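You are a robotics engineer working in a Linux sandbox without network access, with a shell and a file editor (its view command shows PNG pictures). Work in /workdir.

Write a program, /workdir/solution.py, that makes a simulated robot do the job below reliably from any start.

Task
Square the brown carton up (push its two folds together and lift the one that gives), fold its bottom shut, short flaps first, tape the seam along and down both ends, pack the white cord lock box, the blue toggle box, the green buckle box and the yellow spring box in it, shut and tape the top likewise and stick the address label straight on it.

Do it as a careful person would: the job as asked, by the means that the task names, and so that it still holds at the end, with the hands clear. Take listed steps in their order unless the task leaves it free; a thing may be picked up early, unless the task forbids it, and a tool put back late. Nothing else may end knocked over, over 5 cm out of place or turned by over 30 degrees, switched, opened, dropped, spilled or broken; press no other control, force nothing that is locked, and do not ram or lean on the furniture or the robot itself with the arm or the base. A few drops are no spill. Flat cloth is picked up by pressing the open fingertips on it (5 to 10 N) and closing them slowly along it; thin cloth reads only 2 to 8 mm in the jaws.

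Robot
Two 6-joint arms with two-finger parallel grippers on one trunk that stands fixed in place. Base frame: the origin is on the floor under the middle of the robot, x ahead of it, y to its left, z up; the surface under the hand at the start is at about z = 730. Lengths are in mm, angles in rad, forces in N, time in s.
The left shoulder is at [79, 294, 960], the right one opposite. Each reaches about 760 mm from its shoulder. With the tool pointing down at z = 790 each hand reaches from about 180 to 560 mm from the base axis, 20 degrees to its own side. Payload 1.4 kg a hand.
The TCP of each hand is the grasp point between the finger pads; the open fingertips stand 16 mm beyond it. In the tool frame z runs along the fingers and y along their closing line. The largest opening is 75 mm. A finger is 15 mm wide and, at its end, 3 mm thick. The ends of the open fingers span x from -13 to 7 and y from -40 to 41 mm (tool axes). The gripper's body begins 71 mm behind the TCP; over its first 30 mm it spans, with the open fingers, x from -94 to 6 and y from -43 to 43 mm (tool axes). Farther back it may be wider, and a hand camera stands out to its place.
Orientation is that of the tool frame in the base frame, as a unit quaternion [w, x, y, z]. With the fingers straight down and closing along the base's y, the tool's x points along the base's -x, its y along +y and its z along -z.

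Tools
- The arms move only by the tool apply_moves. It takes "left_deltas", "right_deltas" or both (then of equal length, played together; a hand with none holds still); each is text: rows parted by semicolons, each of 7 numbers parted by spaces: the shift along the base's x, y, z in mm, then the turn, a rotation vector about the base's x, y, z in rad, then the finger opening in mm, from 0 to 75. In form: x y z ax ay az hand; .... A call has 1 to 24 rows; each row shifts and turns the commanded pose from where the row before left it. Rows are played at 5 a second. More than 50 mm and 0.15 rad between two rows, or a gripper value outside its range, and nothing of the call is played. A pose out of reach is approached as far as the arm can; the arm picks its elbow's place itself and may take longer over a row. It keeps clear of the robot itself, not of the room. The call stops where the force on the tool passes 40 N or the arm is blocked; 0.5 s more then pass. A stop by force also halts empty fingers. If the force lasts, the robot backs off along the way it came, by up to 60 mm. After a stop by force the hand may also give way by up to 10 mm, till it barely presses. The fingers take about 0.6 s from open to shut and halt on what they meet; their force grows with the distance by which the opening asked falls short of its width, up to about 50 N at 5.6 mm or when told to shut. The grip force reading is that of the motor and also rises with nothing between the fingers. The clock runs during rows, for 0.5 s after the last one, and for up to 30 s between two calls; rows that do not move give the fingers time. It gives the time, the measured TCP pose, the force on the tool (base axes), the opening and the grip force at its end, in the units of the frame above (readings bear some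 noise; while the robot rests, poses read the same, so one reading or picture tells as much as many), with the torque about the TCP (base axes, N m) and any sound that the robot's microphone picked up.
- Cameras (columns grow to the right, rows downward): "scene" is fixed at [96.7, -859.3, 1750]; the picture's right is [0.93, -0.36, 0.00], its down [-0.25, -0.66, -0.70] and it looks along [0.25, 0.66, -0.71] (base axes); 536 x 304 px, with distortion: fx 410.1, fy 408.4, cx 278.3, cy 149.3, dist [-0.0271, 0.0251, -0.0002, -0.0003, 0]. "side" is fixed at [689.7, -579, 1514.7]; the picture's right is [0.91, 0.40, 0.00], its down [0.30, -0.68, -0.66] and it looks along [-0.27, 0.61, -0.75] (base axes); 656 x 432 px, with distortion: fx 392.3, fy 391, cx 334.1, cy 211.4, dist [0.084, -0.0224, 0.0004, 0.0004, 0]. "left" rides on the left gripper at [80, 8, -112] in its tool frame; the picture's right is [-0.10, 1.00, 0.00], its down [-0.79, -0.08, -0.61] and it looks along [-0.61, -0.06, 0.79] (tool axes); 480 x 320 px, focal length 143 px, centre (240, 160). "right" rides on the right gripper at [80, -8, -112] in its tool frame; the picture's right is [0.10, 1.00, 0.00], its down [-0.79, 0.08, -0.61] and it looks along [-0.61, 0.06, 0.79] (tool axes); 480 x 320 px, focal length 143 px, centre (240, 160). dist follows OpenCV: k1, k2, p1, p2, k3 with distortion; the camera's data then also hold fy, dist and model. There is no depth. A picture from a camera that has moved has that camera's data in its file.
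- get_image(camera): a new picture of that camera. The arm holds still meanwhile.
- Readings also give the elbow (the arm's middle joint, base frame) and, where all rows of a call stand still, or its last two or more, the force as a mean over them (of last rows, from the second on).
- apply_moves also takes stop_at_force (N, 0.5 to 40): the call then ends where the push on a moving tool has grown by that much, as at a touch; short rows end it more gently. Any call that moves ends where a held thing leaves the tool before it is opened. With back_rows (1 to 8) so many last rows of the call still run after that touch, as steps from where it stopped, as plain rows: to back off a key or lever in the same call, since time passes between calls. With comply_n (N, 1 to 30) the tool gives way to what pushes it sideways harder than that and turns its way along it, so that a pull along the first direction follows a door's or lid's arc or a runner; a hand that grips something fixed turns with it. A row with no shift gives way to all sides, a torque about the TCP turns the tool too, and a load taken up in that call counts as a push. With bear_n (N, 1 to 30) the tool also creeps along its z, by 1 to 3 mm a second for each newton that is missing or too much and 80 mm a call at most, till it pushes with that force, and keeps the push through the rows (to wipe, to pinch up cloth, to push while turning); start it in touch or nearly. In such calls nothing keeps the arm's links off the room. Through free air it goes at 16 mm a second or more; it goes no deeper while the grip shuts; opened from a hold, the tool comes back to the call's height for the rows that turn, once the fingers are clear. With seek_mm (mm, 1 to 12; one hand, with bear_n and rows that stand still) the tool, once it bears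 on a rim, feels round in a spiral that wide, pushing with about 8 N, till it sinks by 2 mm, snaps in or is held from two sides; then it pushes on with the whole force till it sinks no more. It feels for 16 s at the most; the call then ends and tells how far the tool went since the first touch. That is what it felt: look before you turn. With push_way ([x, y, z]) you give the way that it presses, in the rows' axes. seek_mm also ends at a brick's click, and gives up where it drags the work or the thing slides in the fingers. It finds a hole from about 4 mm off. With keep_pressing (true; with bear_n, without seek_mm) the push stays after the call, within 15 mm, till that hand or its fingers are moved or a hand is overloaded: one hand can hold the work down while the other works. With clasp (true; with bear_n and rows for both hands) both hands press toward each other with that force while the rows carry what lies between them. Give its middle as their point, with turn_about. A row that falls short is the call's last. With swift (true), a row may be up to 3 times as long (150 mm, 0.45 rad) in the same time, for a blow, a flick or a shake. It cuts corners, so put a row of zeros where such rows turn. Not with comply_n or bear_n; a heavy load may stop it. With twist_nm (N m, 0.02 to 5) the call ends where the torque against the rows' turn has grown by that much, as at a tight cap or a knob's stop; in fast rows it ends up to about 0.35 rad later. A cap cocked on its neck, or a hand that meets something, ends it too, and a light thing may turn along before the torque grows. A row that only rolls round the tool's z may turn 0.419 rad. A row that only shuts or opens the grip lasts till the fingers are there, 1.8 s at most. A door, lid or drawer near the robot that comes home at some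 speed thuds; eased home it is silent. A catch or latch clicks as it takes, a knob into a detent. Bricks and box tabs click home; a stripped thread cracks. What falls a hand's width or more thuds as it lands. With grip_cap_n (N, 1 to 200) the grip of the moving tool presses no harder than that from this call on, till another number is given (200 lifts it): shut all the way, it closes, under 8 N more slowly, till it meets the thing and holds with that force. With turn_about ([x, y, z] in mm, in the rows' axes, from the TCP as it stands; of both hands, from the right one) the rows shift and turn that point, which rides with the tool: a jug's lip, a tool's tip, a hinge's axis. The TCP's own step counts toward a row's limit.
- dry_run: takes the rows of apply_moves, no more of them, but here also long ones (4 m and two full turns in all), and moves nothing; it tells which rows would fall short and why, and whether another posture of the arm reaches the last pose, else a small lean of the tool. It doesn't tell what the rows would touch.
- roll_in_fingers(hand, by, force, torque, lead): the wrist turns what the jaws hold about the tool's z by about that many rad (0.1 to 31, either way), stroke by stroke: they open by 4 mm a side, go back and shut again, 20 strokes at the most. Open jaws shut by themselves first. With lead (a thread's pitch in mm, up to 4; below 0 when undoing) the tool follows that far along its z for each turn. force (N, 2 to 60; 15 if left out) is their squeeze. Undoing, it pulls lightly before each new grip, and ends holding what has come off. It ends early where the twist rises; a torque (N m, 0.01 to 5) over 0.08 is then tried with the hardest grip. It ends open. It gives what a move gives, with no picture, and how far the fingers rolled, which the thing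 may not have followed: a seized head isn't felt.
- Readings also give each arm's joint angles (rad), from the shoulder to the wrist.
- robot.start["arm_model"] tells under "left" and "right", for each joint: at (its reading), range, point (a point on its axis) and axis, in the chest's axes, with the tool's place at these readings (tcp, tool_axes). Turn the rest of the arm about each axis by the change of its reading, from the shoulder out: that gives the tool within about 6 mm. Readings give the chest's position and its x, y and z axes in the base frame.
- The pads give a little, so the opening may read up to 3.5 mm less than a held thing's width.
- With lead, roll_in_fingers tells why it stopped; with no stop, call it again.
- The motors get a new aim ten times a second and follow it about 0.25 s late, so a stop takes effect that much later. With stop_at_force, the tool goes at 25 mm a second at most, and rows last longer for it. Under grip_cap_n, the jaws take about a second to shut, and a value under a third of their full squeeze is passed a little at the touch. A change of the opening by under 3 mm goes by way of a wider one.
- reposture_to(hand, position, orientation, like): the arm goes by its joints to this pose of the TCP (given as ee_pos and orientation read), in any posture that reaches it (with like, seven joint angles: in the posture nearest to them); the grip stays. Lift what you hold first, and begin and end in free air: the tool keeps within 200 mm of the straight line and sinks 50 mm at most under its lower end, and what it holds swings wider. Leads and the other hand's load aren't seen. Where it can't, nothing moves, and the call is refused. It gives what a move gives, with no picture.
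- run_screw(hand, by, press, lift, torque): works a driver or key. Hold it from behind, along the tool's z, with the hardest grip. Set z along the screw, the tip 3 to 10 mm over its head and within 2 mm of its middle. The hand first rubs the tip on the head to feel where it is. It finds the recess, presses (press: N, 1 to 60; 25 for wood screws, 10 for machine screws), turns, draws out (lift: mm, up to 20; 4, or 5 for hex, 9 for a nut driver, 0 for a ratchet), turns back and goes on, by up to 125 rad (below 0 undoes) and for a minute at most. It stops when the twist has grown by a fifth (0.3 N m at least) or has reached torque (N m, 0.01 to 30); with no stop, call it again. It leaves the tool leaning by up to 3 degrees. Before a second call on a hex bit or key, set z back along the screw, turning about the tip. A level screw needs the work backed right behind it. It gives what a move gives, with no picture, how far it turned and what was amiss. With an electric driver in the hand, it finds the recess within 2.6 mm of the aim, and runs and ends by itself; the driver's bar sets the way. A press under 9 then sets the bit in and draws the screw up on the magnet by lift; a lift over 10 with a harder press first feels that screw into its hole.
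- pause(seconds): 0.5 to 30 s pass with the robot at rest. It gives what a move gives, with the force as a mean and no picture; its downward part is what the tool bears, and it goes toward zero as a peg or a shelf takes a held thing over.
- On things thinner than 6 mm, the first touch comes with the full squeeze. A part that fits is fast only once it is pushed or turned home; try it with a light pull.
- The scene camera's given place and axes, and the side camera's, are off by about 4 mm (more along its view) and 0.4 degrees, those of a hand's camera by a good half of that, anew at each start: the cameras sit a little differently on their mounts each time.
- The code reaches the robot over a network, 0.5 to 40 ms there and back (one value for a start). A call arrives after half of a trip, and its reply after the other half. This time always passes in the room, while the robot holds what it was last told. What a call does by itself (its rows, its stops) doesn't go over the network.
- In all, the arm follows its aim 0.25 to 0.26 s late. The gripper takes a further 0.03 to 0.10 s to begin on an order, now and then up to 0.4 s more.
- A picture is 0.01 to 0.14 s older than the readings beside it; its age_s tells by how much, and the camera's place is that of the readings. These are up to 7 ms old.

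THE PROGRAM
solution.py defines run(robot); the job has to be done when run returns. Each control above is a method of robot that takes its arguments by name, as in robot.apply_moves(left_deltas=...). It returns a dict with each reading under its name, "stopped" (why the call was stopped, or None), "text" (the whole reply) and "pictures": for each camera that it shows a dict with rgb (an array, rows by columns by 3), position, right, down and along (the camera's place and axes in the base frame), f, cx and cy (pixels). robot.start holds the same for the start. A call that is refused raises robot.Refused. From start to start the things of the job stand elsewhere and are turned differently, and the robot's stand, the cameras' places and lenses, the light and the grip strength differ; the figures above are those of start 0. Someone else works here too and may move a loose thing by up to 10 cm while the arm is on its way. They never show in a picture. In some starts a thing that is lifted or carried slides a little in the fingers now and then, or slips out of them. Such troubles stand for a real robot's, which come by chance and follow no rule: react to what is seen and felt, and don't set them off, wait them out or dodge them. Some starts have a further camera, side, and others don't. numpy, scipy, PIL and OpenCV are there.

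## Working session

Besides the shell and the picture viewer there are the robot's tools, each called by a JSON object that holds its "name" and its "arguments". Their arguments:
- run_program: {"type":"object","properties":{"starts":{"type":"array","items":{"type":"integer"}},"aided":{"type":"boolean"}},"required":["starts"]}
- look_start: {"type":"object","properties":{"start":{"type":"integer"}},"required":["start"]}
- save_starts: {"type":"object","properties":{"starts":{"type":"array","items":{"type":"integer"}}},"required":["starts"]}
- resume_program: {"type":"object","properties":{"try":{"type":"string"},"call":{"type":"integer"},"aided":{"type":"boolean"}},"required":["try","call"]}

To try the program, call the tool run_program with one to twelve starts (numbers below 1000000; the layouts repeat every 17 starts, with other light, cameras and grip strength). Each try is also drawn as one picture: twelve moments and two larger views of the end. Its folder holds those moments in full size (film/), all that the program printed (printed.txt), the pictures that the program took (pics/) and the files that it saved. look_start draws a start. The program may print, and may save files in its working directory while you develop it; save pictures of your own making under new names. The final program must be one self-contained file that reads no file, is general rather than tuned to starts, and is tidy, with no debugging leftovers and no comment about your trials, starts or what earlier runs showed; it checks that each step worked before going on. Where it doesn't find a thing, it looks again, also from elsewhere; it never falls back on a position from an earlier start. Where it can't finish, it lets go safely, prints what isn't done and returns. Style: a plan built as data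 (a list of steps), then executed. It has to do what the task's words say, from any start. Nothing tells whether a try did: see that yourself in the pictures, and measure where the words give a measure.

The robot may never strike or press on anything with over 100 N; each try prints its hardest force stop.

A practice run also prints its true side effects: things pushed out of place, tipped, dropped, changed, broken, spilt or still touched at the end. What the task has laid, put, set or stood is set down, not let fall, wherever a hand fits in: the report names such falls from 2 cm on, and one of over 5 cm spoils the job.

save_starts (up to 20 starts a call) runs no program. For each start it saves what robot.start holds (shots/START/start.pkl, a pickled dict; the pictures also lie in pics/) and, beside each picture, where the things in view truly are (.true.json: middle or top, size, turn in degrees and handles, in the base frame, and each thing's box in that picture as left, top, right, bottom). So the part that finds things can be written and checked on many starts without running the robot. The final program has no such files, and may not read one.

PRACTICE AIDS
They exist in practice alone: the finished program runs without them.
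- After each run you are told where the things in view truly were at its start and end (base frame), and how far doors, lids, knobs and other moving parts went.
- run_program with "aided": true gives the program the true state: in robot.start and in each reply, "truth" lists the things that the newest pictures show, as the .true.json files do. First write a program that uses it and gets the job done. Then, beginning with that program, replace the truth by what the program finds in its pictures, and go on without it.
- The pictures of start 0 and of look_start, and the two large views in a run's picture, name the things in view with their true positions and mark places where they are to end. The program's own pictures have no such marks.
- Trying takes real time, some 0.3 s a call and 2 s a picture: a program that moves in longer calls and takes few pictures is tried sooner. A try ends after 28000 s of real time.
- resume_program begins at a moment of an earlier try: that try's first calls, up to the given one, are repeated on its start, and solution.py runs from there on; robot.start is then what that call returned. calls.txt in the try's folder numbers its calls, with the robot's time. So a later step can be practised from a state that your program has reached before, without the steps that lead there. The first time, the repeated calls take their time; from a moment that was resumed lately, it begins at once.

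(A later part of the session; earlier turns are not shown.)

{"name": "run_program", "arguments": {"starts": [0,4,6,7,8,10,11,13,14,16], "aided": true}}

```text
start 0: the program ran to its end; ended at 840 s after 445 calls; force stops 0; side effects: pk carton back bottom is still touched; pk carton front bottom is still touched; pk gun is still touched; picture: runs/079_start0/film.png
truly, at the start (base frame, mm): brown carton middle [360.0, -31.0, 732.0], turned -71.0 degrees; white cord lock box middle [332.0, 212.0, 748.0], turned 29.0 degrees; brown carton inside top [322.0, -44.0, 808.0], turned -71.0 degrees; blue toggle box middle [457.0, 361.0, 748.0], turned 37.0 degrees; green buckle box middle [471.0, 257.0, 748.0], turned 160.0 degrees; yellow spring box middle [592.0, 223.0, 748.0], turned 68.0 degrees; address label middle [638.0, -318.0, 805.0], turned -106.0 degrees; brown carton left bottom flap middle [273.0, -24.0, 738.0], turned to 0.0 degrees (shut 90.0, open 0.0); brown carton front bottom flap middle [280.0, -58.0, 732.0], turned to 0.0 degrees (shut 90.0, open 0.0); brown carton left wall middle [348.0, 2.0, 738.0], turned to 2.0 degrees (shut 90.0, open 0.0); brown carton back bottom flap middle [329.0, -200.0, 741.0], turned to 0.0 degrees (shut 90.0, open 0.0); brown carton left top flap middle [424.0, 28.0, 738.0], turned to 0.0 degrees (shut 90.0, open 0.0); brown carton back wall middle [408.0, -173.0, 741.0], turned to 178.0 degrees (shut 90.0, open 0.0); brown carton front top flap middle [439.0, -4.0, 732.0], turned to 0.0 degrees (shut 90.0, open 0.0); brown carton right bottom flap middle [344.0, -232.0, 734.0], turned to -0.0 degrees (shut 90.0, open 0.0); brown carton back top flap middle [488.0, -145.0, 741.0], turned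 to 0.0 degrees (shut 90.0, open 0.0)
truly, at the end (base frame, mm): brown carton middle [367.0, -105.0, 851.0], turned -56.0 degrees; white cord lock box middle [379.0, 418.0, 748.0], turned 0.0 degrees; brown carton inside top [431.0, -62.0, 891.0], turned -56.0 degrees; blue toggle box middle [463.0, 364.0, 748.0], turned 35.0 degrees; green buckle box middle [471.0, 257.0, 748.0], turned 160.0 degrees; yellow spring box middle [592.0, 223.0, 748.0], turned 68.0 degrees; address label middle [638.0, -318.0, 805.0], turned -106.0 degrees; brown carton left bottom flap middle [390.0, -4.0, 887.0], turned to 99.8 degrees (shut 90.0, open 0.0); brown carton left wall middle [370.0, 28.0, 851.0], turned to 87.4 degrees (shut 90.0, open 0.0); red tape gun middle [551.0, -240.0, 1063.0], turned 74.0 degrees; brown carton front bottom flap middle [399.0, -83.0, 897.0], turned to 90.6 degrees (shut 90.0, open 0.0); brown carton back bottom flap middle [467.0, -46.0, 897.0], turned to 90.5 degrees (shut 90.0, open 0.0); brown carton back wall middle [498.0, -24.0, 851.0], turned to 92.6 degrees (shut 90.0, open 0.0); brown carton left top flap middle [370.0, 28.0, 771.0], turned to 0.0 degrees (shut 90.0, open 0.0); brown carton right bottom flap middle [475.0, -125.0, 888.0], turned to 97.6 degrees (shut 90.0, open 0.0); brown carton front top flap middle [366.0, -105.0, 768.0], turned to -1.8 degrees (shut 90.0, open 0.0)
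truly, parts that move: brown carton left bottom flap turns from 90 (shut) to 0 (open) degrees: 0 at the start, 0 to 164.5 on the way, 99.8 at the end; brown carton front bottom flap turns from 90 (shut) to 0 (open) degrees: 0 at the start, -1.4 to 90.6 on the way, 90.6 at the end; brown carton left wall turns from 90 (shut) to 0 (open) degrees: 2 at the start, 2 to 135 on the way, 87.4 at the end; brown carton back bottom flap turns from 90 (shut) to 0 (open) degrees: 0 at the start, -1.5 to 90.7 on the way, 90.5 at the end; brown carton left top flap turns from 90 (shut) to 0 (open) degrees: 0 at the start, 0 to 0 on the way, 0 at the end; brown carton back wall turns from 90 (shut) to 0 (open) degrees: 178 at the start, 45 to 178 on the way, 92.6 at the end; brown carton front top flap turns from 90 (shut) to 0 (open) degrees: 0 at the start, -1.8 to 0.9 on the way, -1.8 at the end; brown carton right bottom flap turns from 90 (shut) to 0 (open) degrees: -0 at the start, -0 to 160.7 on the way, 97.6 at the end
END step 8 troubles #445 sim 840 real 1169 cpu 132 pics 127

start 4: the program ran to its end; ended at 1741 s after 986 calls; force stops 0; side effects: none; picture: runs/079_start4/film.png
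truly, at the start (base frame, mm): white cord lock box middle [525.0, 378.0, 748.0], turned 149.0 degrees; brown carton inside top [408.0, 23.0, 808.0], turned -90.0 degrees; blue toggle box middle [325.0, 371.0, 748.0], turned -108.0 degrees; green buckle box middle [616.0, 167.0, 748.0], turned -173.0 degrees; yellow spring box middle [493.0, 209.0, 748.0], turned 143.0 degrees; address label middle [643.0, -357.0, 805.0], turned -90.0 degrees; brown carton back bottom flap middle [364.0, -127.0, 741.0], turned to 0.0 degrees (shut 90.0, open 0.0); brown carton left bottom flap middle [368.0, 58.0, 738.0], turned to 0.0 degrees (shut 90.0, open 0.0); brown carton front bottom flap middle [364.0, 23.0, 732.0], turned to 0.0 degrees (shut 90.0, open 0.0); brown carton right bottom flap middle [368.0, -162.0, 734.0], turned to -0.0 degrees (shut 90.0, open 0.0); brown carton left wall middle [448.0, 58.0, 738.0], turned to 2.0 degrees (shut 90.0, open 0.0); brown carton back wall middle [448.0, -127.0, 741.0], turned to 178.0 degrees (shut 90.0, open 0.0); brown carton right wall middle [448.0, -162.0, 734.0], turned to 2.0 degrees (shut 90.0, open 0.0); brown carton left top flap middle [528.0, 58.0, 738.0], turned to 0.0 degrees (shut 90.0, open 0.0); brown carton front top flap middle [532.0, 23.0, 732.0], turned to 0.0 degrees (shut 90.0, open 0.0); brown carton back top flap middle [532.0, -127.0, 741.0], turned to 0.0 degrees (shut 90.0, open 0.0)
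truly, at the end (base frame, mm): brown carton middle [503.0, 51.0, 777.0], turned -49.0 degrees; address label middle [421.0, -16.0, 826.0], turned -140.0 degrees; red tape gun middle [381.0, -376.0, 759.0], turned 72.0 degrees; brown carton left wall middle [373.0, 84.0, 777.0], turned to 88.5 degrees (shut 90.0, open 0.0); brown carton left top flap middle [399.0, 56.0, 819.0], turned to 89.9 degrees (shut 90.0, open 0.0); brown carton back wall middle [389.0, -52.0, 777.0], turned to 91.5 degrees (shut 90.0, open 0.0); brown carton back top flap middle [418.0, -27.0, 823.0], turned to 90.2 degrees (shut 90.0, open 0.0); brown carton front top flap middle [474.0, 26.0, 823.0], turned to 90.2 degrees (shut 90.0, open 0.0); brown carton right top flap middle [494.0, -58.0, 813.0], turned to 99.7 degrees (shut 90.0, open 0.0)
truly, parts that move: brown carton back bottom flap turns from 90 (shut) to 0 (open) degrees: 0 at the start, -1.5 to 90.9 on the way, 90 at the end; brown carton left bottom flap turns from 90 (shut) to 0 (open) degrees: 0 at the start, 0 to 164.4 on the way, 89.7 at the end; brown carton front bottom flap turns from 90 (shut) to 0 (open) degrees: 0 at the start, -1.5 to 90.7 on the way, 90 at the end; brown carton right bottom flap turns from 90 (shut) to 0 (open) degrees: -0 at the start, -0 to 163.3 on the way, 96.3 at the end; brown carton left wall turns from 90 (shut) to 0 (open) degrees: 2 at the start, 2 to 135 on the way, 88.5 at the end; brown carton back wall turns from 90 (shut) to 0 (open) degrees: 178 at the start, 45 to 178 on the way, 91.5 at the end; brown carton right wall turns from 90 (shut) to 0 (open) degrees: 2 at the start, 2 to 135 on the way, 88.5 at the end; brown carton left top flap turns from 90 (shut) to 0 (open)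 degrees: 0 at the start, 0 to 97.3 on the way, 89.9 at the end
END step 24 troubles #986 sim 1740 real 2861 cpu 376 pics 332

start 6: the program ran to its end; ended at 1556 s after 934 calls; force stops 0; side effects: none; picture: runs/079_start6/film.png
truly, at the start (base frame, mm): white cord lock box middle [404.0, 257.0, 748.0], turned -112.0 degrees; brown carton inside top [414.0, 37.0, 808.0], turned -116.0 degrees; blue toggle box middle [395.0, 378.0, 748.0], turned -161.0 degrees; green buckle box middle [557.0, 242.0, 748.0], turned 68.0 degrees; yellow spring box middle [675.0, 359.0, 748.0], turned -165.0 degrees; address label middle [622.0, -275.0, 805.0], turned -104.0 degrees; brown carton back bottom flap middle [307.0, -78.0, 741.0], turned to 0.0 degrees (shut 90.0, open 0.0); brown carton right bottom flap middle [295.0, -111.0, 734.0], turned to -0.0 degrees (shut 90.0, open 0.0); brown carton back wall middle [383.0, -115.0, 741.0], turned to 178.0 degrees (shut 90.0, open 0.0); brown carton right wall middle [367.0, -147.0, 734.0], turned to 2.0 degrees (shut 90.0, open 0.0); brown carton back top flap middle [458.0, -152.0, 741.0], turned to 0.0 degrees (shut 90.0, open 0.0); brown carton right top flap middle [438.0, -182.0, 734.0], turned to -0.0 degrees (shut 90.0, open 0.0); brown carton front bottom flap middle [374.0, 57.0, 732.0], turned to 0.0 degrees (shut 90.0, open 0.0); brown carton left bottom flap middle [393.0, 86.0, 738.0], turned to 0.0 degrees (shut 90.0, open 0.0); brown carton left wall middle [465.0, 51.0, 738.0], turned to 2.0 degrees (shut 90.0, open 0.0); brown carton front top flap middle [524.0, -18.0, 732.0], turned to 0.0 degrees (shut 90.0, open 0.0)
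truly, at the end (base frame, mm): brown carton middle [522.0, 50.0, 777.0], turned -47.0 degrees; address label middle [442.0, -23.0, 826.0], turned -136.0 degrees; red tape gun middle [383.0, -390.0, 759.0], turned 76.0 degrees; brown carton left wall middle [390.0, 78.0, 777.0], turned to 88.6 degrees (shut 90.0, open 0.0); brown carton left top flap middle [417.0, 51.0, 819.0], turned to 89.9 degrees (shut 90.0, open 0.0); brown carton front top flap middle [494.0, 24.0, 823.0], turned to 90.2 degrees (shut 90.0, open 0.0); brown carton back wall middle [412.0, -57.0, 777.0], turned to 91.4 degrees (shut 90.0, open 0.0); brown carton back top flap middle [440.0, -31.0, 823.0], turned to 90.2 degrees (shut 90.0, open 0.0); brown carton right top flap middle [517.0, -58.0, 813.0], turned to 99.4 degrees (shut 90.0, open 0.0); label feeder middle [647.0, -281.0, 767.0], turned -104.0 degrees; brown carton right wall middle [544.0, -85.0, 777.0], turned to 88.6 degrees (shut 90.0, open 0.0)
truly, parts that move: brown carton back bottom flap turns from 90 (shut) to 0 (open) degrees: 0 at the start, -0.5 to 90.9 on the way, 90 at the end; brown carton right bottom flap turns from 90 (shut) to 0 (open) degrees: -0 at the start, -0 to 163.5 on the way, 96.3 at the end; brown carton back wall turns from 90 (shut) to 0 (open) degrees: 178 at the start, 45 to 178 on the way, 91.4 at the end; brown carton right wall turns from 90 (shut) to 0 (open) degrees: 2 at the start, 2 to 135 on the way, 88.6 at the end; brown carton back top flap turns from 90 (shut) to 0 (open) degrees: 0 at the start, -0.3 to 90.6 on the way, 90.2 at the end; brown carton right top flap turns from 90 (shut) to 0 (open) degrees: -0 at the start, -0 to 163.5 on the way, 99.4 at the end; brown carton front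 bottom flap turns from 90 (shut) to 0 (open) degrees: 0 at the start, -0.2 to 90.7 on the way, 90 at the end; brown carton left bottom flap turns from 90 (shut) to 0 (open) degrees: 0 at the start, 0 to 163.9 on the way, 89.7 at the end
END step 24 troubles #934 sim 1556 real 2417 cpu 90 pics 304

start 7: the program ran to its end; ended at 770 s after 468 calls; force stops 0; side effects: none; picture: runs/079_start7/film.png
truly, at the start (base frame, mm): white cord lock box middle [598.0, 183.0, 748.0], turned 31.0 degrees; brown carton inside top [365.0, 108.0, 808.0], turned -89.0 degrees; blue toggle box middle [323.0, 342.0, 748.0], turned -47.0 degrees; green buckle box middle [601.0, 33.0, 748.0], turned 62.0 degrees; yellow spring box middle [455.0, 328.0, 748.0], turned -171.0 degrees; address label middle [607.0, -334.0, 805.0], turned -54.0 degrees; brown carton back bottom flap middle [324.0, -43.0, 741.0], turned to 0.0 degrees (shut 90.0, open 0.0); brown carton right bottom flap middle [329.0, -78.0, 734.0], turned to -0.0 degrees (shut 90.0, open 0.0); brown carton back wall middle [408.0, -41.0, 741.0], turned to 178.0 degrees (shut 90.0, open 0.0); brown carton right wall middle [409.0, -76.0, 734.0], turned to 2.0 degrees (shut 90.0, open 0.0); brown carton left bottom flap middle [324.0, 142.0, 738.0], turned to 0.0 degrees (shut 90.0, open 0.0); brown carton front bottom flap middle [321.0, 107.0, 732.0], turned to 0.0 degrees (shut 90.0, open 0.0); brown carton left wall middle [404.0, 144.0, 738.0], turned to 2.0 degrees (shut 90.0, open 0.0); brown carton back top flap middle [492.0, -39.0, 741.0], turned to 0.0 degrees (shut 90.0, open 0.0); brown carton right top flap middle [488.0, -74.0, 734.0], turned to -0.0 degrees (shut 90.0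, open 0.0); brown carton left top flap middle [483.0, 146.0, 738.0], turned to 0.0 degrees (shut 90.0, open 0.0)
truly, at the end (base frame, mm): brown carton middle [339.0, -59.0, 851.0], turned -56.0 degrees; white cord lock box middle [599.0, 184.0, 748.0], turned 30.0 degrees; brown carton inside top [403.0, -16.0, 891.0], turned -56.0 degrees; blue toggle box middle [323.0, 342.0, 748.0], turned -47.0 degrees; green buckle box middle [601.0, 33.0, 748.0], turned 62.0 degrees; yellow spring box middle [455.0, 328.0, 748.0], turned -171.0 degrees; address label middle [607.0, -334.0, 805.0], turned -54.0 degrees; brown carton front bottom flap middle [371.0, -38.0, 897.0], turned to 90.5 degrees (shut 90.0, open 0.0); brown carton right bottom flap middle [447.0, -80.0, 887.0], turned to 99.6 degrees (shut 90.0, open 0.0); red tape gun middle [495.0, -417.0, 757.0], turned 89.0 degrees; brown carton right wall middle [467.0, -112.0, 851.0], turned to 87.4 degrees (shut 90.0, open 0.0); brown carton back bottom flap middle [439.0, 0.0, 897.0], turned to 90.4 degrees (shut 90.0, open 0.0); brown carton front top flap middle [339.0, -59.0, 768.0], turned to 0.1 degrees (shut 90.0, open 0.0); brown carton right top flap middle [466.0, -112.0, 772.0], turned to 0.2 degrees (shut 90.0, open 0.0); brown carton back wall middle [471.0, 21.0, 851.0], turned to 92.6 degrees (shut 90.0, open 0.0); label feeder middle [628.0, -319.0, 767.0], turned -54.0 degrees
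truly, parts that move: brown carton back bottom flap turns from 90 (shut) to 0 (open) degrees: 0 at the start, 0 to 90.7 on the way, 90.4 at the end; brown carton right bottom flap turns from 90 (shut) to 0 (open) degrees: -0 at the start, -0 to 163.8 on the way, 99.6 at the end; brown carton back wall turns from 90 (shut) to 0 (open) degrees: 178 at the start, 45 to 178 on the way, 92.6 at the end; brown carton right wall turns from 90 (shut) to 0 (open) degrees: 2 at the start, 2 to 135 on the way, 87.4 at the end; brown carton left bottom flap turns from 90 (shut) to 0 (open) degrees: 0 at the start, 0 to 164.1 on the way, 99.8 at the end; brown carton front bottom flap turns from 90 (shut) to 0 (open) degrees: 0 at the start, 0 to 90.8 on the way, 90.5 at the end; brown carton left wall turns from 90 (shut) to 0 (open) degrees: 2 at the start, 2 to 135 on the way, 87.4 at the end; brown carton back top flap turns from 90 (shut) to 0 (open) degrees: 0 at the start, -0.8 to 1.4 on the way, 1.4 at the end
END step 8 troubles #468 sim 770 real 1074 cpu 78 pics 168

start 8: the program ran to its end; ended at 672 s after 352 calls; force stops 0; side effects: none; picture: runs/079_start8/film.png
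truly, at the start (base frame, mm): white cord lock box middle [350.0, 257.0, 748.0], turned 120.0 degrees; brown carton inside top [322.0, 34.0, 808.0], turned -82.0 degrees; blue toggle box middle [375.0, 363.0, 748.0], turned 6.0 degrees; green buckle box middle [483.0, 292.0, 748.0], turned -109.0 degrees; yellow spring box middle [568.0, 93.0, 748.0], turned 106.0 degrees; address label middle [534.0, -265.0, 805.0], turned -110.0 degrees; brown carton back bottom flap middle [300.0, -121.0, 741.0], turned to 0.0 degrees (shut 90.0, open 0.0); brown carton front bottom flap middle [279.0, 27.0, 732.0], turned to 0.0 degrees (shut 90.0, open 0.0); brown carton left bottom flap middle [277.0, 63.0, 738.0], turned to 0.0 degrees (shut 90.0, open 0.0); brown carton back wall middle [383.0, -109.0, 741.0], turned to 178.0 degrees (shut 90.0, open 0.0); brown carton right bottom flap middle [309.0, -155.0, 734.0], turned to -0.0 degrees (shut 90.0, open 0.0); brown carton left wall middle [357.0, 74.0, 738.0], turned to 2.0 degrees (shut 90.0, open 0.0); brown carton left top flap middle [436.0, 86.0, 738.0], turned to 0.0 degrees (shut 90.0, open 0.0); brown carton right wall middle [388.0, -144.0, 734.0], turned to 2.0 degrees (shut 90.0, open 0.0); brown carton back top flap middle [466.0, -97.0, 741.0], turned to 0.0 degrees (shut 90.0, open 0.0); brown carton front top flap middle [445.0, 51.0, 732.0], turned to 0.0 degrees (shut 90.0, open 0.0)
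truly, at the end (base frame, mm): brown carton middle [307.0, 73.0, 848.0], turned -75.0 degrees; white cord lock box middle [496.0, 418.0, 748.0], turned -179.0 degrees; brown carton inside top [370.0, 90.0, 905.0], turned -75.0 degrees; blue toggle box middle [375.0, 363.0, 748.0], turned 6.0 degrees; green buckle box middle [463.0, 203.0, 748.0], turned -101.0 degrees; yellow spring box middle [524.0, 194.0, 748.0], turned 75.0 degrees; address label middle [534.0, -265.0, 805.0], turned -110.0 degrees; brown carton left bottom flap middle [335.0, 187.0, 944.0], turned to 0.0 degrees (shut 90.0, open 0.0); brown carton left wall middle [353.0, 192.0, 866.0], turned to 83.4 degrees (shut 90.0, open 0.0); brown carton right bottom flap middle [391.0, -29.0, 944.0], turned to -0.0 degrees (shut 90.0, open 0.0); red tape gun middle [503.0, -427.0, 759.0], turned 2.0 degrees; label feeder middle [559.0, -274.0, 767.0], turned -110.0 degrees; brown carton left top flap middle [372.0, 196.0, 789.0], turned to 1.4 degrees (shut 90.0, open 0.0); brown carton right wall middle [410.0, -24.0, 866.0], turned to 83.4 degrees (shut 90.0, open 0.0); brown carton front bottom flap middle [288.0, 68.0, 930.0], turned to 0.1 degrees (shut 90.0, open 0.0); brown carton back bottom flap middle [436.0, 90.0, 966.0], turned to 0.6 degrees (shut 90.0, open 0.0)
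truly, parts that move: brown carton back bottom flap turns from 90 (shut) to 0 (open) degrees: 0 at the start, 0 to 0.6 on the way, 0.6 at the end; brown carton front bottom flap turns from 90 (shut) to 0 (open) degrees: 0 at the start, 0 to 0.1 on the way, 0.1 at the end; brown carton left bottom flap turns from 90 (shut) to 0 (open) degrees: 0 at the start, 0 to 0 on the way, 0 at the end; brown carton back wall turns from 90 (shut) to 0 (open) degrees: 178 at the start, 45 to 178 on the way, 96.6 at the end; brown carton right bottom flap turns from 90 (shut) to 0 (open) degrees: -0 at the start, -0 to -0 on the way, -0 at the end; brown carton left wall turns from 90 (shut) to 0 (open) degrees: 2 at the start, 2 to 135 on the way, 83.4 at the end; brown carton left top flap turns from 90 (shut) to 0 (open) degrees: 0 at the start, 0 to 2.4 on the way, 1.4 at the end; brown carton right wall turns from 90 (shut) to 0 (open) degrees: 2 at the start, 2 to 135 on the way, 83.4 at the end
END step 3 failed #352 sim 672 real 1070 cpu 221 pics 145

start 10: the program ran to its end; ended at 1617 s after 957 calls; force stops 0; side effects: none; picture: runs/079_start10/film.png
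truly, at the start (base frame, mm): white cord lock box middle [570.0, 158.0, 748.0], turned 14.0 degrees; brown carton inside top [472.0, -46.0, 808.0], turned -96.0 degrees; blue toggle box middle [483.0, 324.0, 748.0], turned -38.0 degrees; green buckle box middle [713.0, 143.0, 748.0], turned 82.0 degrees; yellow spring box middle [691.0, 337.0, 748.0], turned 1.0 degrees; address label middle [680.0, -236.0, 805.0], turned -107.0 degrees; brown carton back bottom flap middle [411.0, -190.0, 741.0], turned to 0.0 degrees (shut 90.0, open 0.0); brown carton front bottom flap middle [428.0, -41.0, 732.0], turned to 0.0 degrees (shut 90.0, open 0.0); brown carton left bottom flap middle [436.0, -7.0, 738.0], turned to 0.0 degrees (shut 90.0, open 0.0); brown carton back wall middle [495.0, -199.0, 741.0], turned to 178.0 degrees (shut 90.0, open 0.0); brown carton right wall middle [491.0, -235.0, 734.0], turned to 2.0 degrees (shut 90.0, open 0.0); brown carton left wall middle [515.0, -16.0, 738.0], turned to 2.0 degrees (shut 90.0, open 0.0); brown carton back top flap middle [578.0, -209.0, 741.0], turned to 0.0 degrees (shut 90.0, open 0.0); brown carton right top flap middle [570.0, -243.0, 734.0], turned to -0.0 degrees (shut 90.0, open 0.0); brown carton front top flap middle [595.0, -60.0, 732.0], turned to 0.0 degrees (shut 90.0, open 0.0); brown carton left top flap middle [595.0, -24.0, 738.0], turned to 0.0 degrees (shut 90.0, open 0.0)
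truly, at the end (base frame, mm): brown carton middle [379.0, 103.0, 777.0], turned 89.0 degrees; white cord lock box middle [443.0, 56.0, 755.0], turned -2.0 degrees; blue toggle box middle [450.0, 112.0, 752.0], turned 1.0 degrees; green buckle box middle [452.0, 46.0, 791.0], turned -4.0 degrees; yellow spring box middle [503.0, 264.0, 748.0], turned 7.0 degrees; address label middle [680.0, -236.0, 805.0], turned -107.0 degrees; brown carton right top flap middle [457.0, 218.0, 857.0], turned to -0.0 degrees (shut 90.0, open 0.0); brown carton right wall middle [457.0, 218.0, 777.0], turned to 87.4 degrees (shut 90.0, open 0.0); brown carton right bottom flap middle [458.0, 180.0, 739.0], turned to 94.6 degrees (shut 90.0, open 0.0); brown carton front top flap middle [380.0, 103.0, 861.0], turned to 1.2 degrees (shut 90.0, open 0.0); brown carton back top flap middle [533.0, 109.0, 861.0], turned to -0.6 degrees (shut 90.0, open 0.0); brown carton front bottom flap middle [417.0, 103.0, 732.0], turned to 90.3 degrees (shut 90.0, open 0.0); brown carton back wall middle [533.0, 109.0, 777.0], turned to 92.6 degrees (shut 90.0, open 0.0); brown carton back bottom flap middle [495.0, 109.0, 732.0], turned to 90.1 degrees (shut 90.0, open 0.0); brown carton left bottom flap middle [454.0, 32.0, 736.0], turned to 90.0 degrees (shut 90.0, open 0.0); brown carton left top flap middle [455.0, -5.0, 857.0], turned to 0.6 degrees (shut 90.0, open 0.0)
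truly, parts that move: brown carton back bottom flap turns from 90 (shut) to 0 (open) degrees: 0 at the start, -1.4 to 90.5 on the way, 90.1 at the end; brown carton front bottom flap turns from 90 (shut) to 0 (open) degrees: 0 at the start, -1.5 to 90.5 on the way, 90.3 at the end; brown carton left bottom flap turns from 90 (shut) to 0 (open) degrees: 0 at the start, 0 to 163.2 on the way, 90 at the end; brown carton back wall turns from 90 (shut) to 0 (open) degrees: 178 at the start, 45 to 178 on the way, 92.6 at the end; brown carton right wall turns from 90 (shut) to 0 (open) degrees: 2 at the start, 2 to 135 on the way, 87.4 at the end; brown carton left wall turns from 90 (shut) to 0 (open) degrees: 2 at the start, 2 to 135 on the way, 87.4 at the end; brown carton back top flap turns from 90 (shut) to 0 (open) degrees: 0 at the start, -1.2 to 2.3 on the way, -0.6 at the end; brown carton right top flap turns from 90 (shut) to 0 (open) degrees: -0 at the start, -0 to -0 on the way, -0 at the end
END step 16 troubles #957 sim 1617 real 2447 cpu 302 pics 382

start 11: the program ran to its end; ended at 1543 s after 929 calls; force stops 0; side effects: none; picture: runs/079_start11/film.png
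truly, at the start (base frame, mm): white cord lock box middle [595.0, 243.0, 748.0], turned -92.0 degrees; brown carton inside top [357.0, 84.0, 808.0], turned -62.0 degrees; blue toggle box middle [619.0, 440.0, 748.0], turned -49.0 degrees; green buckle box middle [408.0, 334.0, 748.0], turned -169.0 degrees; yellow spring box middle [446.0, 452.0, 748.0], turned -135.0 degrees; address label middle [623.0, -159.0, 805.0], turned -111.0 degrees; brown carton front bottom flap middle [318.0, 63.0, 732.0], turned to 0.0 degrees (shut 90.0, open 0.0); brown carton left bottom flap middle [305.0, 96.0, 738.0], turned to 0.0 degrees (shut 90.0, open 0.0); brown carton back bottom flap middle [388.0, -70.0, 741.0], turned to 0.0 degrees (shut 90.0, open 0.0); brown carton left wall middle [375.0, 133.0, 738.0], turned to 2.0 degrees (shut 90.0, open 0.0); brown carton right bottom flap middle [408.0, -99.0, 734.0], turned to -0.0 degrees (shut 90.0, open 0.0); brown carton back wall middle [462.0, -30.0, 741.0], turned to 178.0 degrees (shut 90.0, open 0.0); brown carton right wall middle [479.0, -61.0, 734.0], turned to 2.0 degrees (shut 90.0, open 0.0); brown carton left top flap middle [446.0, 171.0, 738.0], turned to 0.0 degrees (shut 90.0, open 0.0); brown carton front top flap middle [466.0, 142.0, 732.0], turned to 0.0 degrees (shut 90.0, open 0.0); brown carton back top flap middle [536.0, 9.0, 741.0], turned to 0.0 degrees (shut 90.0, open 0.0)
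truly, at the end (base frame, mm): brown carton middle [340.0, -111.0, 777.0], turned 131.0 degrees; address label middle [623.0, -159.0, 805.0], turned -111.0 degrees; brown carton left top flap middle [444.0, -115.0, 819.0], turned to 90.0 degrees (shut 90.0, open 0.0); brown carton left wall middle [470.0, -143.0, 777.0], turned to 88.5 degrees (shut 90.0, open 0.0); red tape gun middle [374.0, -339.0, 759.0], turned 49.0 degrees; brown carton front top flap middle [369.0, -86.0, 823.0], turned to 90.2 degrees (shut 90.0, open 0.0); brown carton back top flap middle [424.0, -32.0, 823.0], turned to 90.3 degrees (shut 90.0, open 0.0); label feeder middle [648.0, -168.0, 767.0], turned -111.0 degrees; brown carton back wall middle [453.0, -6.0, 777.0], turned to 91.5 degrees (shut 90.0, open 0.0); brown carton right top flap middle [348.0, -2.0, 813.0], turned to 99.6 degrees (shut 90.0, open 0.0); brown carton right wall middle [323.0, 25.0, 777.0], turned to 88.5 degrees (shut 90.0, open 0.0)
truly, parts that move: brown carton front bottom flap turns from 90 (shut) to 0 (open) degrees: 0 at the start, 0 to 91 on the way, 90 at the end; brown carton left bottom flap turns from 90 (shut) to 0 (open) degrees: 0 at the start, 0 to 164.2 on the way, 89.7 at the end; brown carton back bottom flap turns from 90 (shut) to 0 (open) degrees: 0 at the start, 0 to 90.6 on the way, 90 at the end; brown carton left wall turns from 90 (shut) to 0 (open) degrees: 2 at the start, 2 to 135 on the way, 88.5 at the end; brown carton right bottom flap turns from 90 (shut) to 0 (open) degrees: -0 at the start, -0 to 163.7 on the way, 94.3 at the end; brown carton back wall turns from 90 (shut) to 0 (open) degrees: 178 at the start, 45 to 178 on the way, 91.5 at the end; brown carton right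 wall turns from 90 (shut) to 0 (open) degrees: 2 at the start, 2 to 135 on the way, 88.5 at the end; brown carton left top flap turns from 90 (shut) to 0 (open) degrees: 0 at the start, 0 to 97.3 on the way, 90 at the end
END step 21 troubles #929 sim 1543 real 2312 cpu 118 pics 310

start 13: the program ran to its end; ended at 1078 s after 597 calls; force stops 0; side effects: none; picture: runs/079_start13/film.png
truly, at the start (base frame, mm): white cord lock box middle [285.0, 203.0, 748.0], turned 167.0 degrees; brown carton inside top [321.0, -12.0, 808.0], turned -108.0 degrees; blue toggle box middle [428.0, 277.0, 748.0], turned -100.0 degrees; green buckle box middle [444.0, 391.0, 748.0], turned 150.0 degrees; yellow spring box middle [243.0, 337.0, 748.0], turned -137.0 degrees; address label middle [617.0, -326.0, 805.0], turned -111.0 degrees; brown carton front bottom flap middle [279.0, 1.0, 732.0], turned to 0.0 degrees (shut 90.0, open 0.0); brown carton back bottom flap middle [233.0, -142.0, 741.0], turned to 0.0 degrees (shut 90.0, open 0.0); brown carton left bottom flap middle [293.0, 33.0, 738.0], turned to 0.0 degrees (shut 90.0, open 0.0); brown carton back wall middle [313.0, -167.0, 741.0], turned to 178.0 degrees (shut 90.0, open 0.0); brown carton left wall middle [370.0, 9.0, 738.0], turned to 2.0 degrees (shut 90.0, open 0.0); brown carton right bottom flap middle [226.0, -176.0, 734.0], turned to -0.0 degrees (shut 90.0, open 0.0); brown carton right wall middle [302.0, -201.0, 734.0], turned to 2.0 degrees (shut 90.0, open 0.0); brown carton front top flap middle [439.0, -50.0, 732.0], turned to 0.0 degrees (shut 90.0, open 0.0); brown carton back top flap middle [393.0, -193.0, 741.0], turned to 0.0 degrees (shut 90.0, open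 0.0); brown carton left top flap middle [446.0, -15.0, 738.0], turned to 0.0 degrees (shut 90.0, open 0.0)
truly, at the end (base frame, mm): brown carton middle [365.0, 87.0, 777.0], turned 100.0 degrees; white cord lock box middle [332.0, 231.0, 748.0], turned -178.0 degrees; green buckle box middle [444.0, 391.0, 748.0], turned 150.0 degrees; yellow spring box middle [243.0, 337.0, 748.0], turned -137.0 degrees; address label middle [617.0, -326.0, 805.0], turned -111.0 degrees; red tape gun middle [388.0, -394.0, 759.0], turned 73.0 degrees; brown carton right top flap middle [421.0, 214.0, 857.0], turned to -0.0 degrees (shut 90.0, open 0.0); brown carton front top flap middle [366.0, 88.0, 861.0], turned to 1.2 degrees (shut 90.0, open 0.0); brown carton right wall middle [422.0, 214.0, 777.0], turned to 87.4 degrees (shut 90.0, open 0.0); brown carton back top flap middle [515.0, 119.0, 861.0], turned to 0.4 degrees (shut 90.0, open 0.0); brown carton right bottom flap middle [429.0, 177.0, 740.0], turned to 97.3 degrees (shut 90.0, open 0.0); brown carton front bottom flap middle [403.0, 94.0, 732.0], turned to 90.4 degrees (shut 90.0, open 0.0); brown carton left top flap middle [459.0, -7.0, 857.0], turned to 0.0 degrees (shut 90.0, open 0.0); label feeder middle [642.0, -335.0, 767.0], turned -111.0 degrees; brown carton back wall middle [515.0, 120.0, 777.0], turned to 92.6 degrees (shut 90.0, open 0.0); brown carton back bottom flap middle [478.0, 113.0, 732.0], turned to 90.3 degrees (shut 90.0, open 0.0)
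truly, parts that move: brown carton front bottom flap turns from 90 (shut) to 0 (open) degrees: 0 at the start, 0 to 90.6 on the way, 90.4 at the end; brown carton back bottom flap turns from 90 (shut) to 0 (open) degrees: 0 at the start, 0 to 90.7 on the way, 90.3 at the end; brown carton left bottom flap turns from 90 (shut) to 0 (open) degrees: 0 at the start, 0 to 164.2 on the way, 94.4 at the end; brown carton back wall turns from 90 (shut) to 0 (open) degrees: 178 at the start, 45 to 178 on the way, 92.6 at the end; brown carton left wall turns from 90 (shut) to 0 (open) degrees: 2 at the start, 2 to 135 on the way, 87.4 at the end; brown carton right bottom flap turns from 90 (shut) to 0 (open) degrees: -0 at the start, -0 to 163.4 on the way, 97.3 at the end; brown carton right wall turns from 90 (shut) to 0 (open) degrees: 2 at the start, 2 to 135 on the way, 87.4 at the end; brown carton front top flap turns from 90 (shut) to 0 (open) degrees: 0 at the start, -0.6 to 1.9 on the way, 1.2 at the end
END step 14 troubles #597 sim 1077 real 1612 cpu 165 pics 213

start 14: the program ran to its end; ended at 819 s after 342 calls; force stops 0; side effects: none; picture: runs/079_start14/film.png
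truly, at the start (base frame, mm): white cord lock box middle [544.0, 272.0, 748.0], turned -104.0 degrees; brown carton inside top [435.0, 57.0, 808.0], turned -83.0 degrees; blue toggle box middle [667.0, 385.0, 748.0], turned 144.0 degrees; green buckle box middle [483.0, 432.0, 748.0], turned 172.0 degrees; yellow spring box middle [604.0, 493.0, 748.0], turned -177.0 degrees; address label middle [745.0, -164.0, 805.0], turned -115.0 degrees; brown carton front bottom flap middle [391.0, 52.0, 732.0], turned to 0.0 degrees (shut 90.0, open 0.0); brown carton left bottom flap middle [391.0, 87.0, 738.0], turned to 0.0 degrees (shut 90.0, open 0.0); brown carton back bottom flap middle [408.0, -97.0, 741.0], turned to 0.0 degrees (shut 90.0, open 0.0); brown carton right bottom flap middle [416.0, -131.0, 734.0], turned to -0.0 degrees (shut 90.0, open 0.0); brown carton left wall middle [470.0, 97.0, 738.0], turned to 2.0 degrees (shut 90.0, open 0.0); brown carton back wall middle [491.0, -87.0, 741.0], turned to 178.0 degrees (shut 90.0, open 0.0); brown carton right wall middle [495.0, -122.0, 734.0], turned to 2.0 degrees (shut 90.0, open 0.0); brown carton left top flap middle [550.0, 106.0, 738.0], turned to 0.0 degrees (shut 90.0, open 0.0); brown carton back top flap middle [575.0, -78.0, 741.0], turned to 0.0 degrees (shut 90.0, open 0.0); brown carton right top flap middle [575.0, -113.0, 734.0], turned to -0.0 degrees (shut 90.0, open 0.0)
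truly, at the end (base frame, mm): brown carton middle [338.0, 92.0, 851.0], turned -59.0 degrees; white cord lock box middle [544.0, 272.0, 748.0], turned -104.0 degrees; blue toggle box middle [667.0, 385.0, 748.0], turned 144.0 degrees; green buckle box middle [483.0, 432.0, 748.0], turned 172.0 degrees; yellow spring box middle [604.0, 493.0, 748.0], turned -177.0 degrees; address label middle [745.0, -164.0, 805.0], turned -115.0 degrees; brown carton left bottom flap middle [357.0, 195.0, 931.0], turned to 0.0 degrees (shut 90.0, open 0.0); brown carton left wall middle [357.0, 195.0, 851.0], turned to 63.3 degrees (shut 90.0, open 0.0); brown carton front bottom flap middle [338.0, 92.0, 935.0], turned to 0.1 degrees (shut 90.0, open 0.0); brown carton left top flap middle [357.0, 195.0, 772.0], turned to 0.2 degrees (shut 90.0, open 0.0); brown carton back bottom flap middle [491.0, 106.0, 935.0], turned to 0.0 degrees (shut 90.0, open 0.0); brown carton front top flap middle [338.0, 92.0, 768.0], turned to 0.2 degrees (shut 90.0, open 0.0); brown carton back wall middle [491.0, 106.0, 851.0], turned to 116.7 degrees (shut 90.0, open 0.0); brown carton right bottom flap middle [472.0, 3.0, 931.0], turned to 0.0 degrees (shut 90.0, open 0.0); brown carton back top flap middle [491.0, 107.0, 768.0], turned to -0.0 degrees (shut 90.0, open 0.0); brown carton right wall middle [472.0, 3.0, 851.0], turned to 63.3 degrees (shut 90.0, open 0.0)
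truly, parts that move: brown carton front bottom flap turns from 90 (shut) to 0 (open) degrees: 0 at the start, 0 to 0.1 on the way, 0.1 at the end; brown carton left bottom flap turns from 90 (shut) to 0 (open) degrees: 0 at the start, 0 to 0 on the way, 0 at the end; brown carton back bottom flap turns from 90 (shut) to 0 (open) degrees: 0 at the start, 0 to 0 on the way, 0 at the end; brown carton right bottom flap turns from 90 (shut) to 0 (open) degrees: -0 at the start, -0 to -0 on the way, 0 at the end; brown carton left wall turns from 90 (shut) to 0 (open) degrees: 2 at the start, 2 to 135 on the way, 63.3 at the end; brown carton back wall turns from 90 (shut) to 0 (open) degrees: 178 at the start, 45 to 178 on the way, 116.7 at the end; brown carton right wall turns from 90 (shut) to 0 (open) degrees: 2 at the start, 2 to 135 on the way, 63.3 at the end; brown carton left top flap turns from 90 (shut) to 0 (open) degrees: 0 at the start, 0 to 0.2 on the way, 0.2 at the end
END step 4 failed #342 sim 819 real 1247 cpu 376 pics 130

start 16: the program ran to its end; ended at 1961 s after 1154 calls; force stops 0; side effects: none; picture: runs/079_start16/film.png
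truly, at the start (base frame, mm): white cord lock box middle [316.0, 261.0, 748.0], turned -95.0 degrees; brown carton inside top [366.0, -13.0, 808.0], turned -67.0 degrees; blue toggle box middle [673.0, 347.0, 748.0], turned 12.0 degrees; green buckle box middle [609.0, 132.0, 748.0], turned -152.0 degrees; yellow spring box middle [426.0, 333.0, 748.0], turned 42.0 degrees; address label middle [705.0, -304.0, 805.0], turned -72.0 degrees; brown carton front bottom flap middle [325.0, -31.0, 732.0], turned to 0.0 degrees (shut 90.0, open 0.0); brown carton left bottom flap middle [315.0, 3.0, 738.0], turned to 0.0 degrees (shut 90.0, open 0.0); brown carton back bottom flap middle [384.0, -169.0, 741.0], turned to 0.0 degrees (shut 90.0, open 0.0); brown carton left wall middle [388.0, 34.0, 738.0], turned to 2.0 degrees (shut 90.0, open 0.0); brown carton right bottom flap middle [401.0, -199.0, 734.0], turned to -0.0 degrees (shut 90.0, open 0.0); brown carton back wall middle [461.0, -136.0, 741.0], turned to 178.0 degrees (shut 90.0, open 0.0); brown carton left top flap middle [462.0, 66.0, 738.0], turned to 0.0 degrees (shut 90.0, open 0.0); brown carton right wall middle [475.0, -168.0, 734.0], turned to 2.0 degrees (shut 90.0, open 0.0); brown carton front top flap middle [479.0, 35.0, 732.0], turned to 0.0 degrees (shut 90.0, open 0.0); brown carton back top flap middle [538.0, -103.0, 741.0], turned to 0.0 degrees (shut 90.0, open 0.0)
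truly, at the end (base frame, mm): brown carton middle [477.0, 36.0, 777.0], turned -42.0 degrees; address label middle [705.0, -304.0, 805.0], turned -72.0 degrees; red tape gun middle [398.0, -377.0, 759.0], turned 70.0 degrees; brown carton left wall middle [343.0, 54.0, 777.0], turned to 89.7 degrees (shut 90.0, open 0.0); brown carton left top flap middle [371.0, 28.0, 819.0], turned to 90.0 degrees (shut 90.0, open 0.0); brown carton back top flap middle [400.0, -50.0, 823.0], turned to 90.2 degrees (shut 90.0, open 0.0); brown carton back wall middle [374.0, -78.0, 777.0], turned to 90.3 degrees (shut 90.0, open 0.0); brown carton right top flap middle [480.0, -71.0, 813.0], turned to 99.6 degrees (shut 90.0, open 0.0); brown carton right wall middle [508.0, -97.0, 777.0], turned to 89.7 degrees (shut 90.0, open 0.0); brown carton front top flap middle [451.0, 8.0, 823.0], turned to 90.3 degrees (shut 90.0, open 0.0)
truly, parts that move: brown carton front bottom flap turns from 90 (shut) to 0 (open) degrees: 0 at the start, -1.5 to 90.9 on the way, 90 at the end; brown carton left bottom flap turns from 90 (shut) to 0 (open) degrees: 0 at the start, 0 to 162.9 on the way, 89.7 at the end; brown carton back bottom flap turns from 90 (shut) to 0 (open) degrees: 0 at the start, -1.5 to 91 on the way, 90 at the end; brown carton left wall turns from 90 (shut) to 0 (open) degrees: 2 at the start, 2 to 135 on the way, 89.7 at the end; brown carton right bottom flap turns from 90 (shut) to 0 (open) degrees: -0 at the start, -0 to 164.1 on the way, 96.3 at the end; brown carton back wall turns from 90 (shut) to 0 (open) degrees: 178 at the start, 45 to 178 on the way, 90.3 at the end; brown carton left top flap turns from 90 (shut) to 0 (open) degrees: 0 at the start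, 0 to 97.5 on the way, 90 at the end; brown carton right wall turns from 90 (shut) to 0 (open) degrees: 2 at the start, 2 to 135 on the way, 89.7 at the end
END step 23 failed #1154 sim 1961 real 2986 cpu 131 pics 360
```

```bash
cd /workdir; for s in 0 4 6 7 8 10 11 13 14 16; do echo "== $s"; grep TROUBLE runs/079_start$s/log.txt | sed -E 's/TROUBLE //; s/; the commanded.*//; s/the arm stopped .stopped in//; s/the //g' | cut -c1-95; grep -A14 Traceback runs/079_start$s/log.txt | grep -B3 -E "^[A-Za-z.]*Error" | head -4; done
```

```text
== 0
#55 open flat carton:  row 10 (left hand): held thing left tool
#181 fold far bottom flap:  row 2 (right hand): arm was blocked (hand on something outside)
#265 tape bottom from one end:  row 5 (right hand): arm was blocked
#295 tape bottom from one end:  row 24 (right hand): arm was blocked
#327 tape bottom from one end:  row 4 (right hand): arm was blocked
#405 tape bottom from one end:  row 13 (right hand): arm was blocked
#445 tape bottom from one end: flaps are not held down
== 4
#483 pack box 3 of 4:  row 1 (left hand): held thing left tool
#732 tape top from one end: flaps are not held down
#900 stick address label on: no place to work on carton
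#955 stick address label on: arm stopped (out of reach)
#968 stick address label on: 'label'
#977 stick address label on: 'label'
#986 stick address label on: 'label'
== 6
#86 open flat carton: not yet as it should be
#475 pack box 1 of 4: white cord lock box has slid in fingers
#894 stick address label on: arm stopped (out of reach)
#907 stick address label on: 'label'
#916 stick address label on: 'label'
#925 stick address label on: 'label'
#934 stick address label on: 'label'
== 7
#85 open flat carton: not yet as it should be
#298 tape bottom from one end:  row 13 (right hand): arm was blocked
#337 tape bottom from one end: gun is not to be seen
#363 tape bottom from one end: gun is not to be seen
#408 tape bottom from one end: gun is not to be seen
#437 tape bottom from one end: gun is not to be seen
#468 tape bottom from one end: gun is not to be seen
== 8
#202 stand carton bottom up: carton is not to be seen
#231 stand carton bottom up: carton is not to be seen
#260 stand carton bottom up: carton is not to be seen
#289 stand carton bottom up: carton is not to be seen
#318 stand carton bottom up: carton is not to be seen
#347 stand carton bottom up: carton is not to be seen
== 10
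#484 pack box 1 of 4:  row 11 (left hand): held thing left tool
#634 pack box 3 of 4:  row 18 (left hand): held thing left tool
#684 pack box 3 of 4: yellow spring box is not to be seen
#733 pack box 3 of 4: yellow spring box is not to be seen
#782 pack box 3 of 4: yellow spring box is not to be seen
#928 pack box 4 of 4: yellow spring box is not to be seen
#957 pack box 4 of 4: yellow spring box is not to be seen
== 11
#470 pack box 2 of 4: fingers missed blue toggle box
#500 pack box 2 of 4: fingers missed blue toggle box
#533 pack box 2 of 4: fingers missed blue toggle box
#579 pack box 2 of 4: fingers missed blue toggle box
#806 tape top from one end: flaps are not held down
#847 tape top from one end: flaps are not held down
#929 tape top from one end: not yet as it should be
== 13
#40 open flat carton: arm stopped (out of reach)
#429 pack box 1 of 4:  row 6 (left hand): held thing left tool
#533 pack box 2 of 4: white cord lock box is not to be seen
#557 pack box 2 of 4: white cord lock box is not to be seen
#566 pack box 2 of 4: white cord lock box is not to be seen
#588 pack box 2 of 4: white cord lock box is not to be seen
#597 pack box 2 of 4: white cord lock box is not to be seen
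== 14
#170 fold short bottom flaps: carton does not get to its place
#227 fold short bottom flaps: carton does not get to its place
#284 fold short bottom flaps: carton does not get to its place
#319 fold short bottom flaps: no place to work on carton
#328 fold short bottom flaps: no place to work on carton
#337 fold short bottom flaps: no place to work on carton
== 16
#822 tape top from other end: not yet as it should be
#898 tape top from other end: not yet as it should be
#920 tape top from other end:  row 8 (right hand): held thing left tool
#1020 tape top from other end: not yet as it should be
#1069 tape top from other end: arm stopped (out of reach)
#1149 tape top from other end: not yet as it should be
```

```bash
cd /workdir && for s in 0 7; do grep -E "stop (left|right)" runs/079_start$s/log.txt | sed "s/^/$s/"; done; tools/lh 79 0 50 62 xxx; tools/lh 79 0 170 183 xxx;  tools/lh 79 0 250 268 xxx; tools/lh 79 7 280 302 xxx
```

```text
0  !! 55 stop left trail 20mm 1deg F[ 1. -0.  0.] push [0. 0. 0.]
0  !! 181 stop left trail 61mm 15deg F[0. 0. 3.] push [-9. -5. -6.]
0  !! 181 stop right trail 86mm 17deg F[-0.  0.  0.] push [9. 5. 0.]
0  !! 265 stop right trail 78mm 15deg F[ 1. -0. -3.] push [0. 0. 0.]
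0  !! 267 stop left trail 3mm 0deg F[0. 1. 0.] push [0. 0. 0.]
0  !! 267 stop right trail 53mm 9deg F[ 0.  1. -4.] push [0. 0. 0.]
0  !! 268 stop left trail 13mm 2deg F[ 0. -0. -0.] push [0. 0. 0.]
0  !! 268 stop right trail 53mm 9deg F[ 1.  0. -4.] push [0. 0. 0.]
0  !! 295 stop right trail 79mm 19deg F[-0. -1. -4.] push [0. 0. 0.]
0  !! 298 stop left trail 4mm 0deg F[0. 1. 1.] push [0. 0. 0.]
0  !! 298 stop right trail 52mm 8deg F[-0. -1. -4.] push [0. 0. 0.]
0  !! 327 stop right trail 79mm 16deg F[ 0. -0. -4.] push [0. 0. 0.]
0  !! 329 stop left trail 2mm 1deg F[-0.  0. -0.] push [0. 0. 0.]
0  !! 329 stop right trail 52mm 10deg F[ 0.  0. -4.] push [0. 0. 0.]
0  !! 405 stop right trail 83mm 15deg F[-1.  0. -4.] push [0. 0. 0.]
0  !! 407 stop left trail 4mm 0deg F[-1.  0.  0.] push [0. 0. 0.]
0  !! 407 stop right trail 54mm 10deg F[-0.  1. -4.] push [0. 0. 0.]
0  !! 408 stop left trail 3mm 1deg F[ 1. -1.  0.] push [0. 0. 0.]
0  !! 408 stop right trail 51mm 9deg F[ 0.  0. -4.] push [0. 0. 0.]
7  !! 298 stop right trail 85mm 15deg F[ 0. -1. -4.] push [0. 0. 0.]
7  !! 442 stop right trail 7mm 2deg F[-0. -1.  0.] push [0. 0. 0.]
#53 put white 380,420/-0
 !! 55 stopped in row 10 (left hand): the held thing left the tool
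 !! 55 stop left trail 20mm 1deg F[1 0 0] push [0 0 0]
#55 TROUBLE open the flat carton: the arm stopped (stopped in row 10 (left hand): the held thing left the tool
#176 cc 110/13 lrs 400,-8/116 sk2 [92 -3 92 -1] err [2 2 0] -0.4 sk3 fl[104 -1 104 -2]
#178 fold 15 8.1 L[2 4 -6][8 5 3] R[1 -1 -6][-8 -5 0]
#179 fold 17 9.9 L[15 7 -2][10 5 4] R[1 -1 -6][-10 -6 2]
#180 fold 18 11.8 L[17 8 -2][11 6 5] R[0 -2 -6][-10 -6 1]
 !! 181 stopped in row 2 (right hand): the arm was blocked (hand on something outside)
 !! 181 stop left trail 61mm 15deg F[0 0 3] push [-9 -5 -6]
 !! 181 stop right trail 86mm 17deg F[0 0 0] push [9 5 0]
#181 TROUBLE fold the far bottom flap: the arm stopped (stopped in row 2 (right hand): the arm was blocked (hand on something outside)
#250 see gun 34/6 lrs 391,-381/55 err [3 7 0] 0.5
== 8 tape the bottom from one end #250 492s
#250 sc 80/6 lrs 445,0/118 sk4 [90 53 90 52] err [2 2 0] -0.0 sk3 fl[100 53 98 53]
#256 confirm gun 60/5 lrs 388,-389/54 err [0 -1 0] -0.5
 !! 265 stopped in row 5 (right hand): the arm was blocked
 !! 265 stop right trail 78mm 15deg F[1 0 -3] push [0 0 0]
#265 TROUBLE tape the bottom from one end: the arm stopped (stopped in row 5 (right hand): the arm was blocked
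 !! 267 stopped in row 3 (right hand): the arm was blocked
 !! 267 stop left trail 3mm 0deg F[0 1 0] push [0 0 0]
 !! 267 stop right trail 53mm 9deg F[0 1 -4] push [0 0 0]
 !! 268 stopped in row 7 (right hand): the arm was blocked
 !! 268 stop left trail 13mm 2deg F[0 0 0] push [0 0 0]
 !! 268 stop right trail 53mm 9deg F[1 0 -4] push [0 0 0]
#280 steer L[-5 2 -6][-2 3 26] R[2 -3 -2][4 -4 -4]
#281 steer L[-5 2 -6][-1 2 25] R[2 -3 -4][2 -4 -6]
#282 steer L[-5 2 -6][-2 2 26] R[2 -4 -4][2 -4 -6]
#287 steer L[-5 2 -6][-2 2 24] R[1 0 -1][0 -1 -1]
#288 steer L[-4 2 -6][-1 2 26] R[2 0 0][0 -1 3]
#289 steer L[-4 2 -6][-1 1 26] R[6 -5 0][1 0 3]
#290 steer L[-4 2 -6][-1 2 25] R[7 -5 0][2 0 3]
#290 tacked L[-4 2 -6][-1 2 25] R[7 -5 0][2 0 3]
#293 steer L[-2 -2 0][1 0 0] R[9 -6 1][1 0 3]
#294 steer L[-2 -2 -1][0 0 0] R[8 -6 0][1 -1 3]
#295 steer L[-2 -2 -1][1 0 1] R[8 -5 0][0 -1 3]
 !! 296 heard: snap
#296 cut L[-2 -2 -1][0 0 0] R[5 1 6][-1 -1 1] true 440,-65/125 sk3 [100 91 100 90] roller [136 -11 2] swing -24 axis [2 57 -2]
 !! 298 stopped in row 13 (right hand): the arm was blocked
 !! 298 stop right trail 85mm 15deg F[0 -1 -4] push [0 0 0]
#298 TROUBLE tape the bottom from one end: the arm stopped (stopped in row 13 (right hand): the arm was blocked
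#302 put gun 391,-391/75
```

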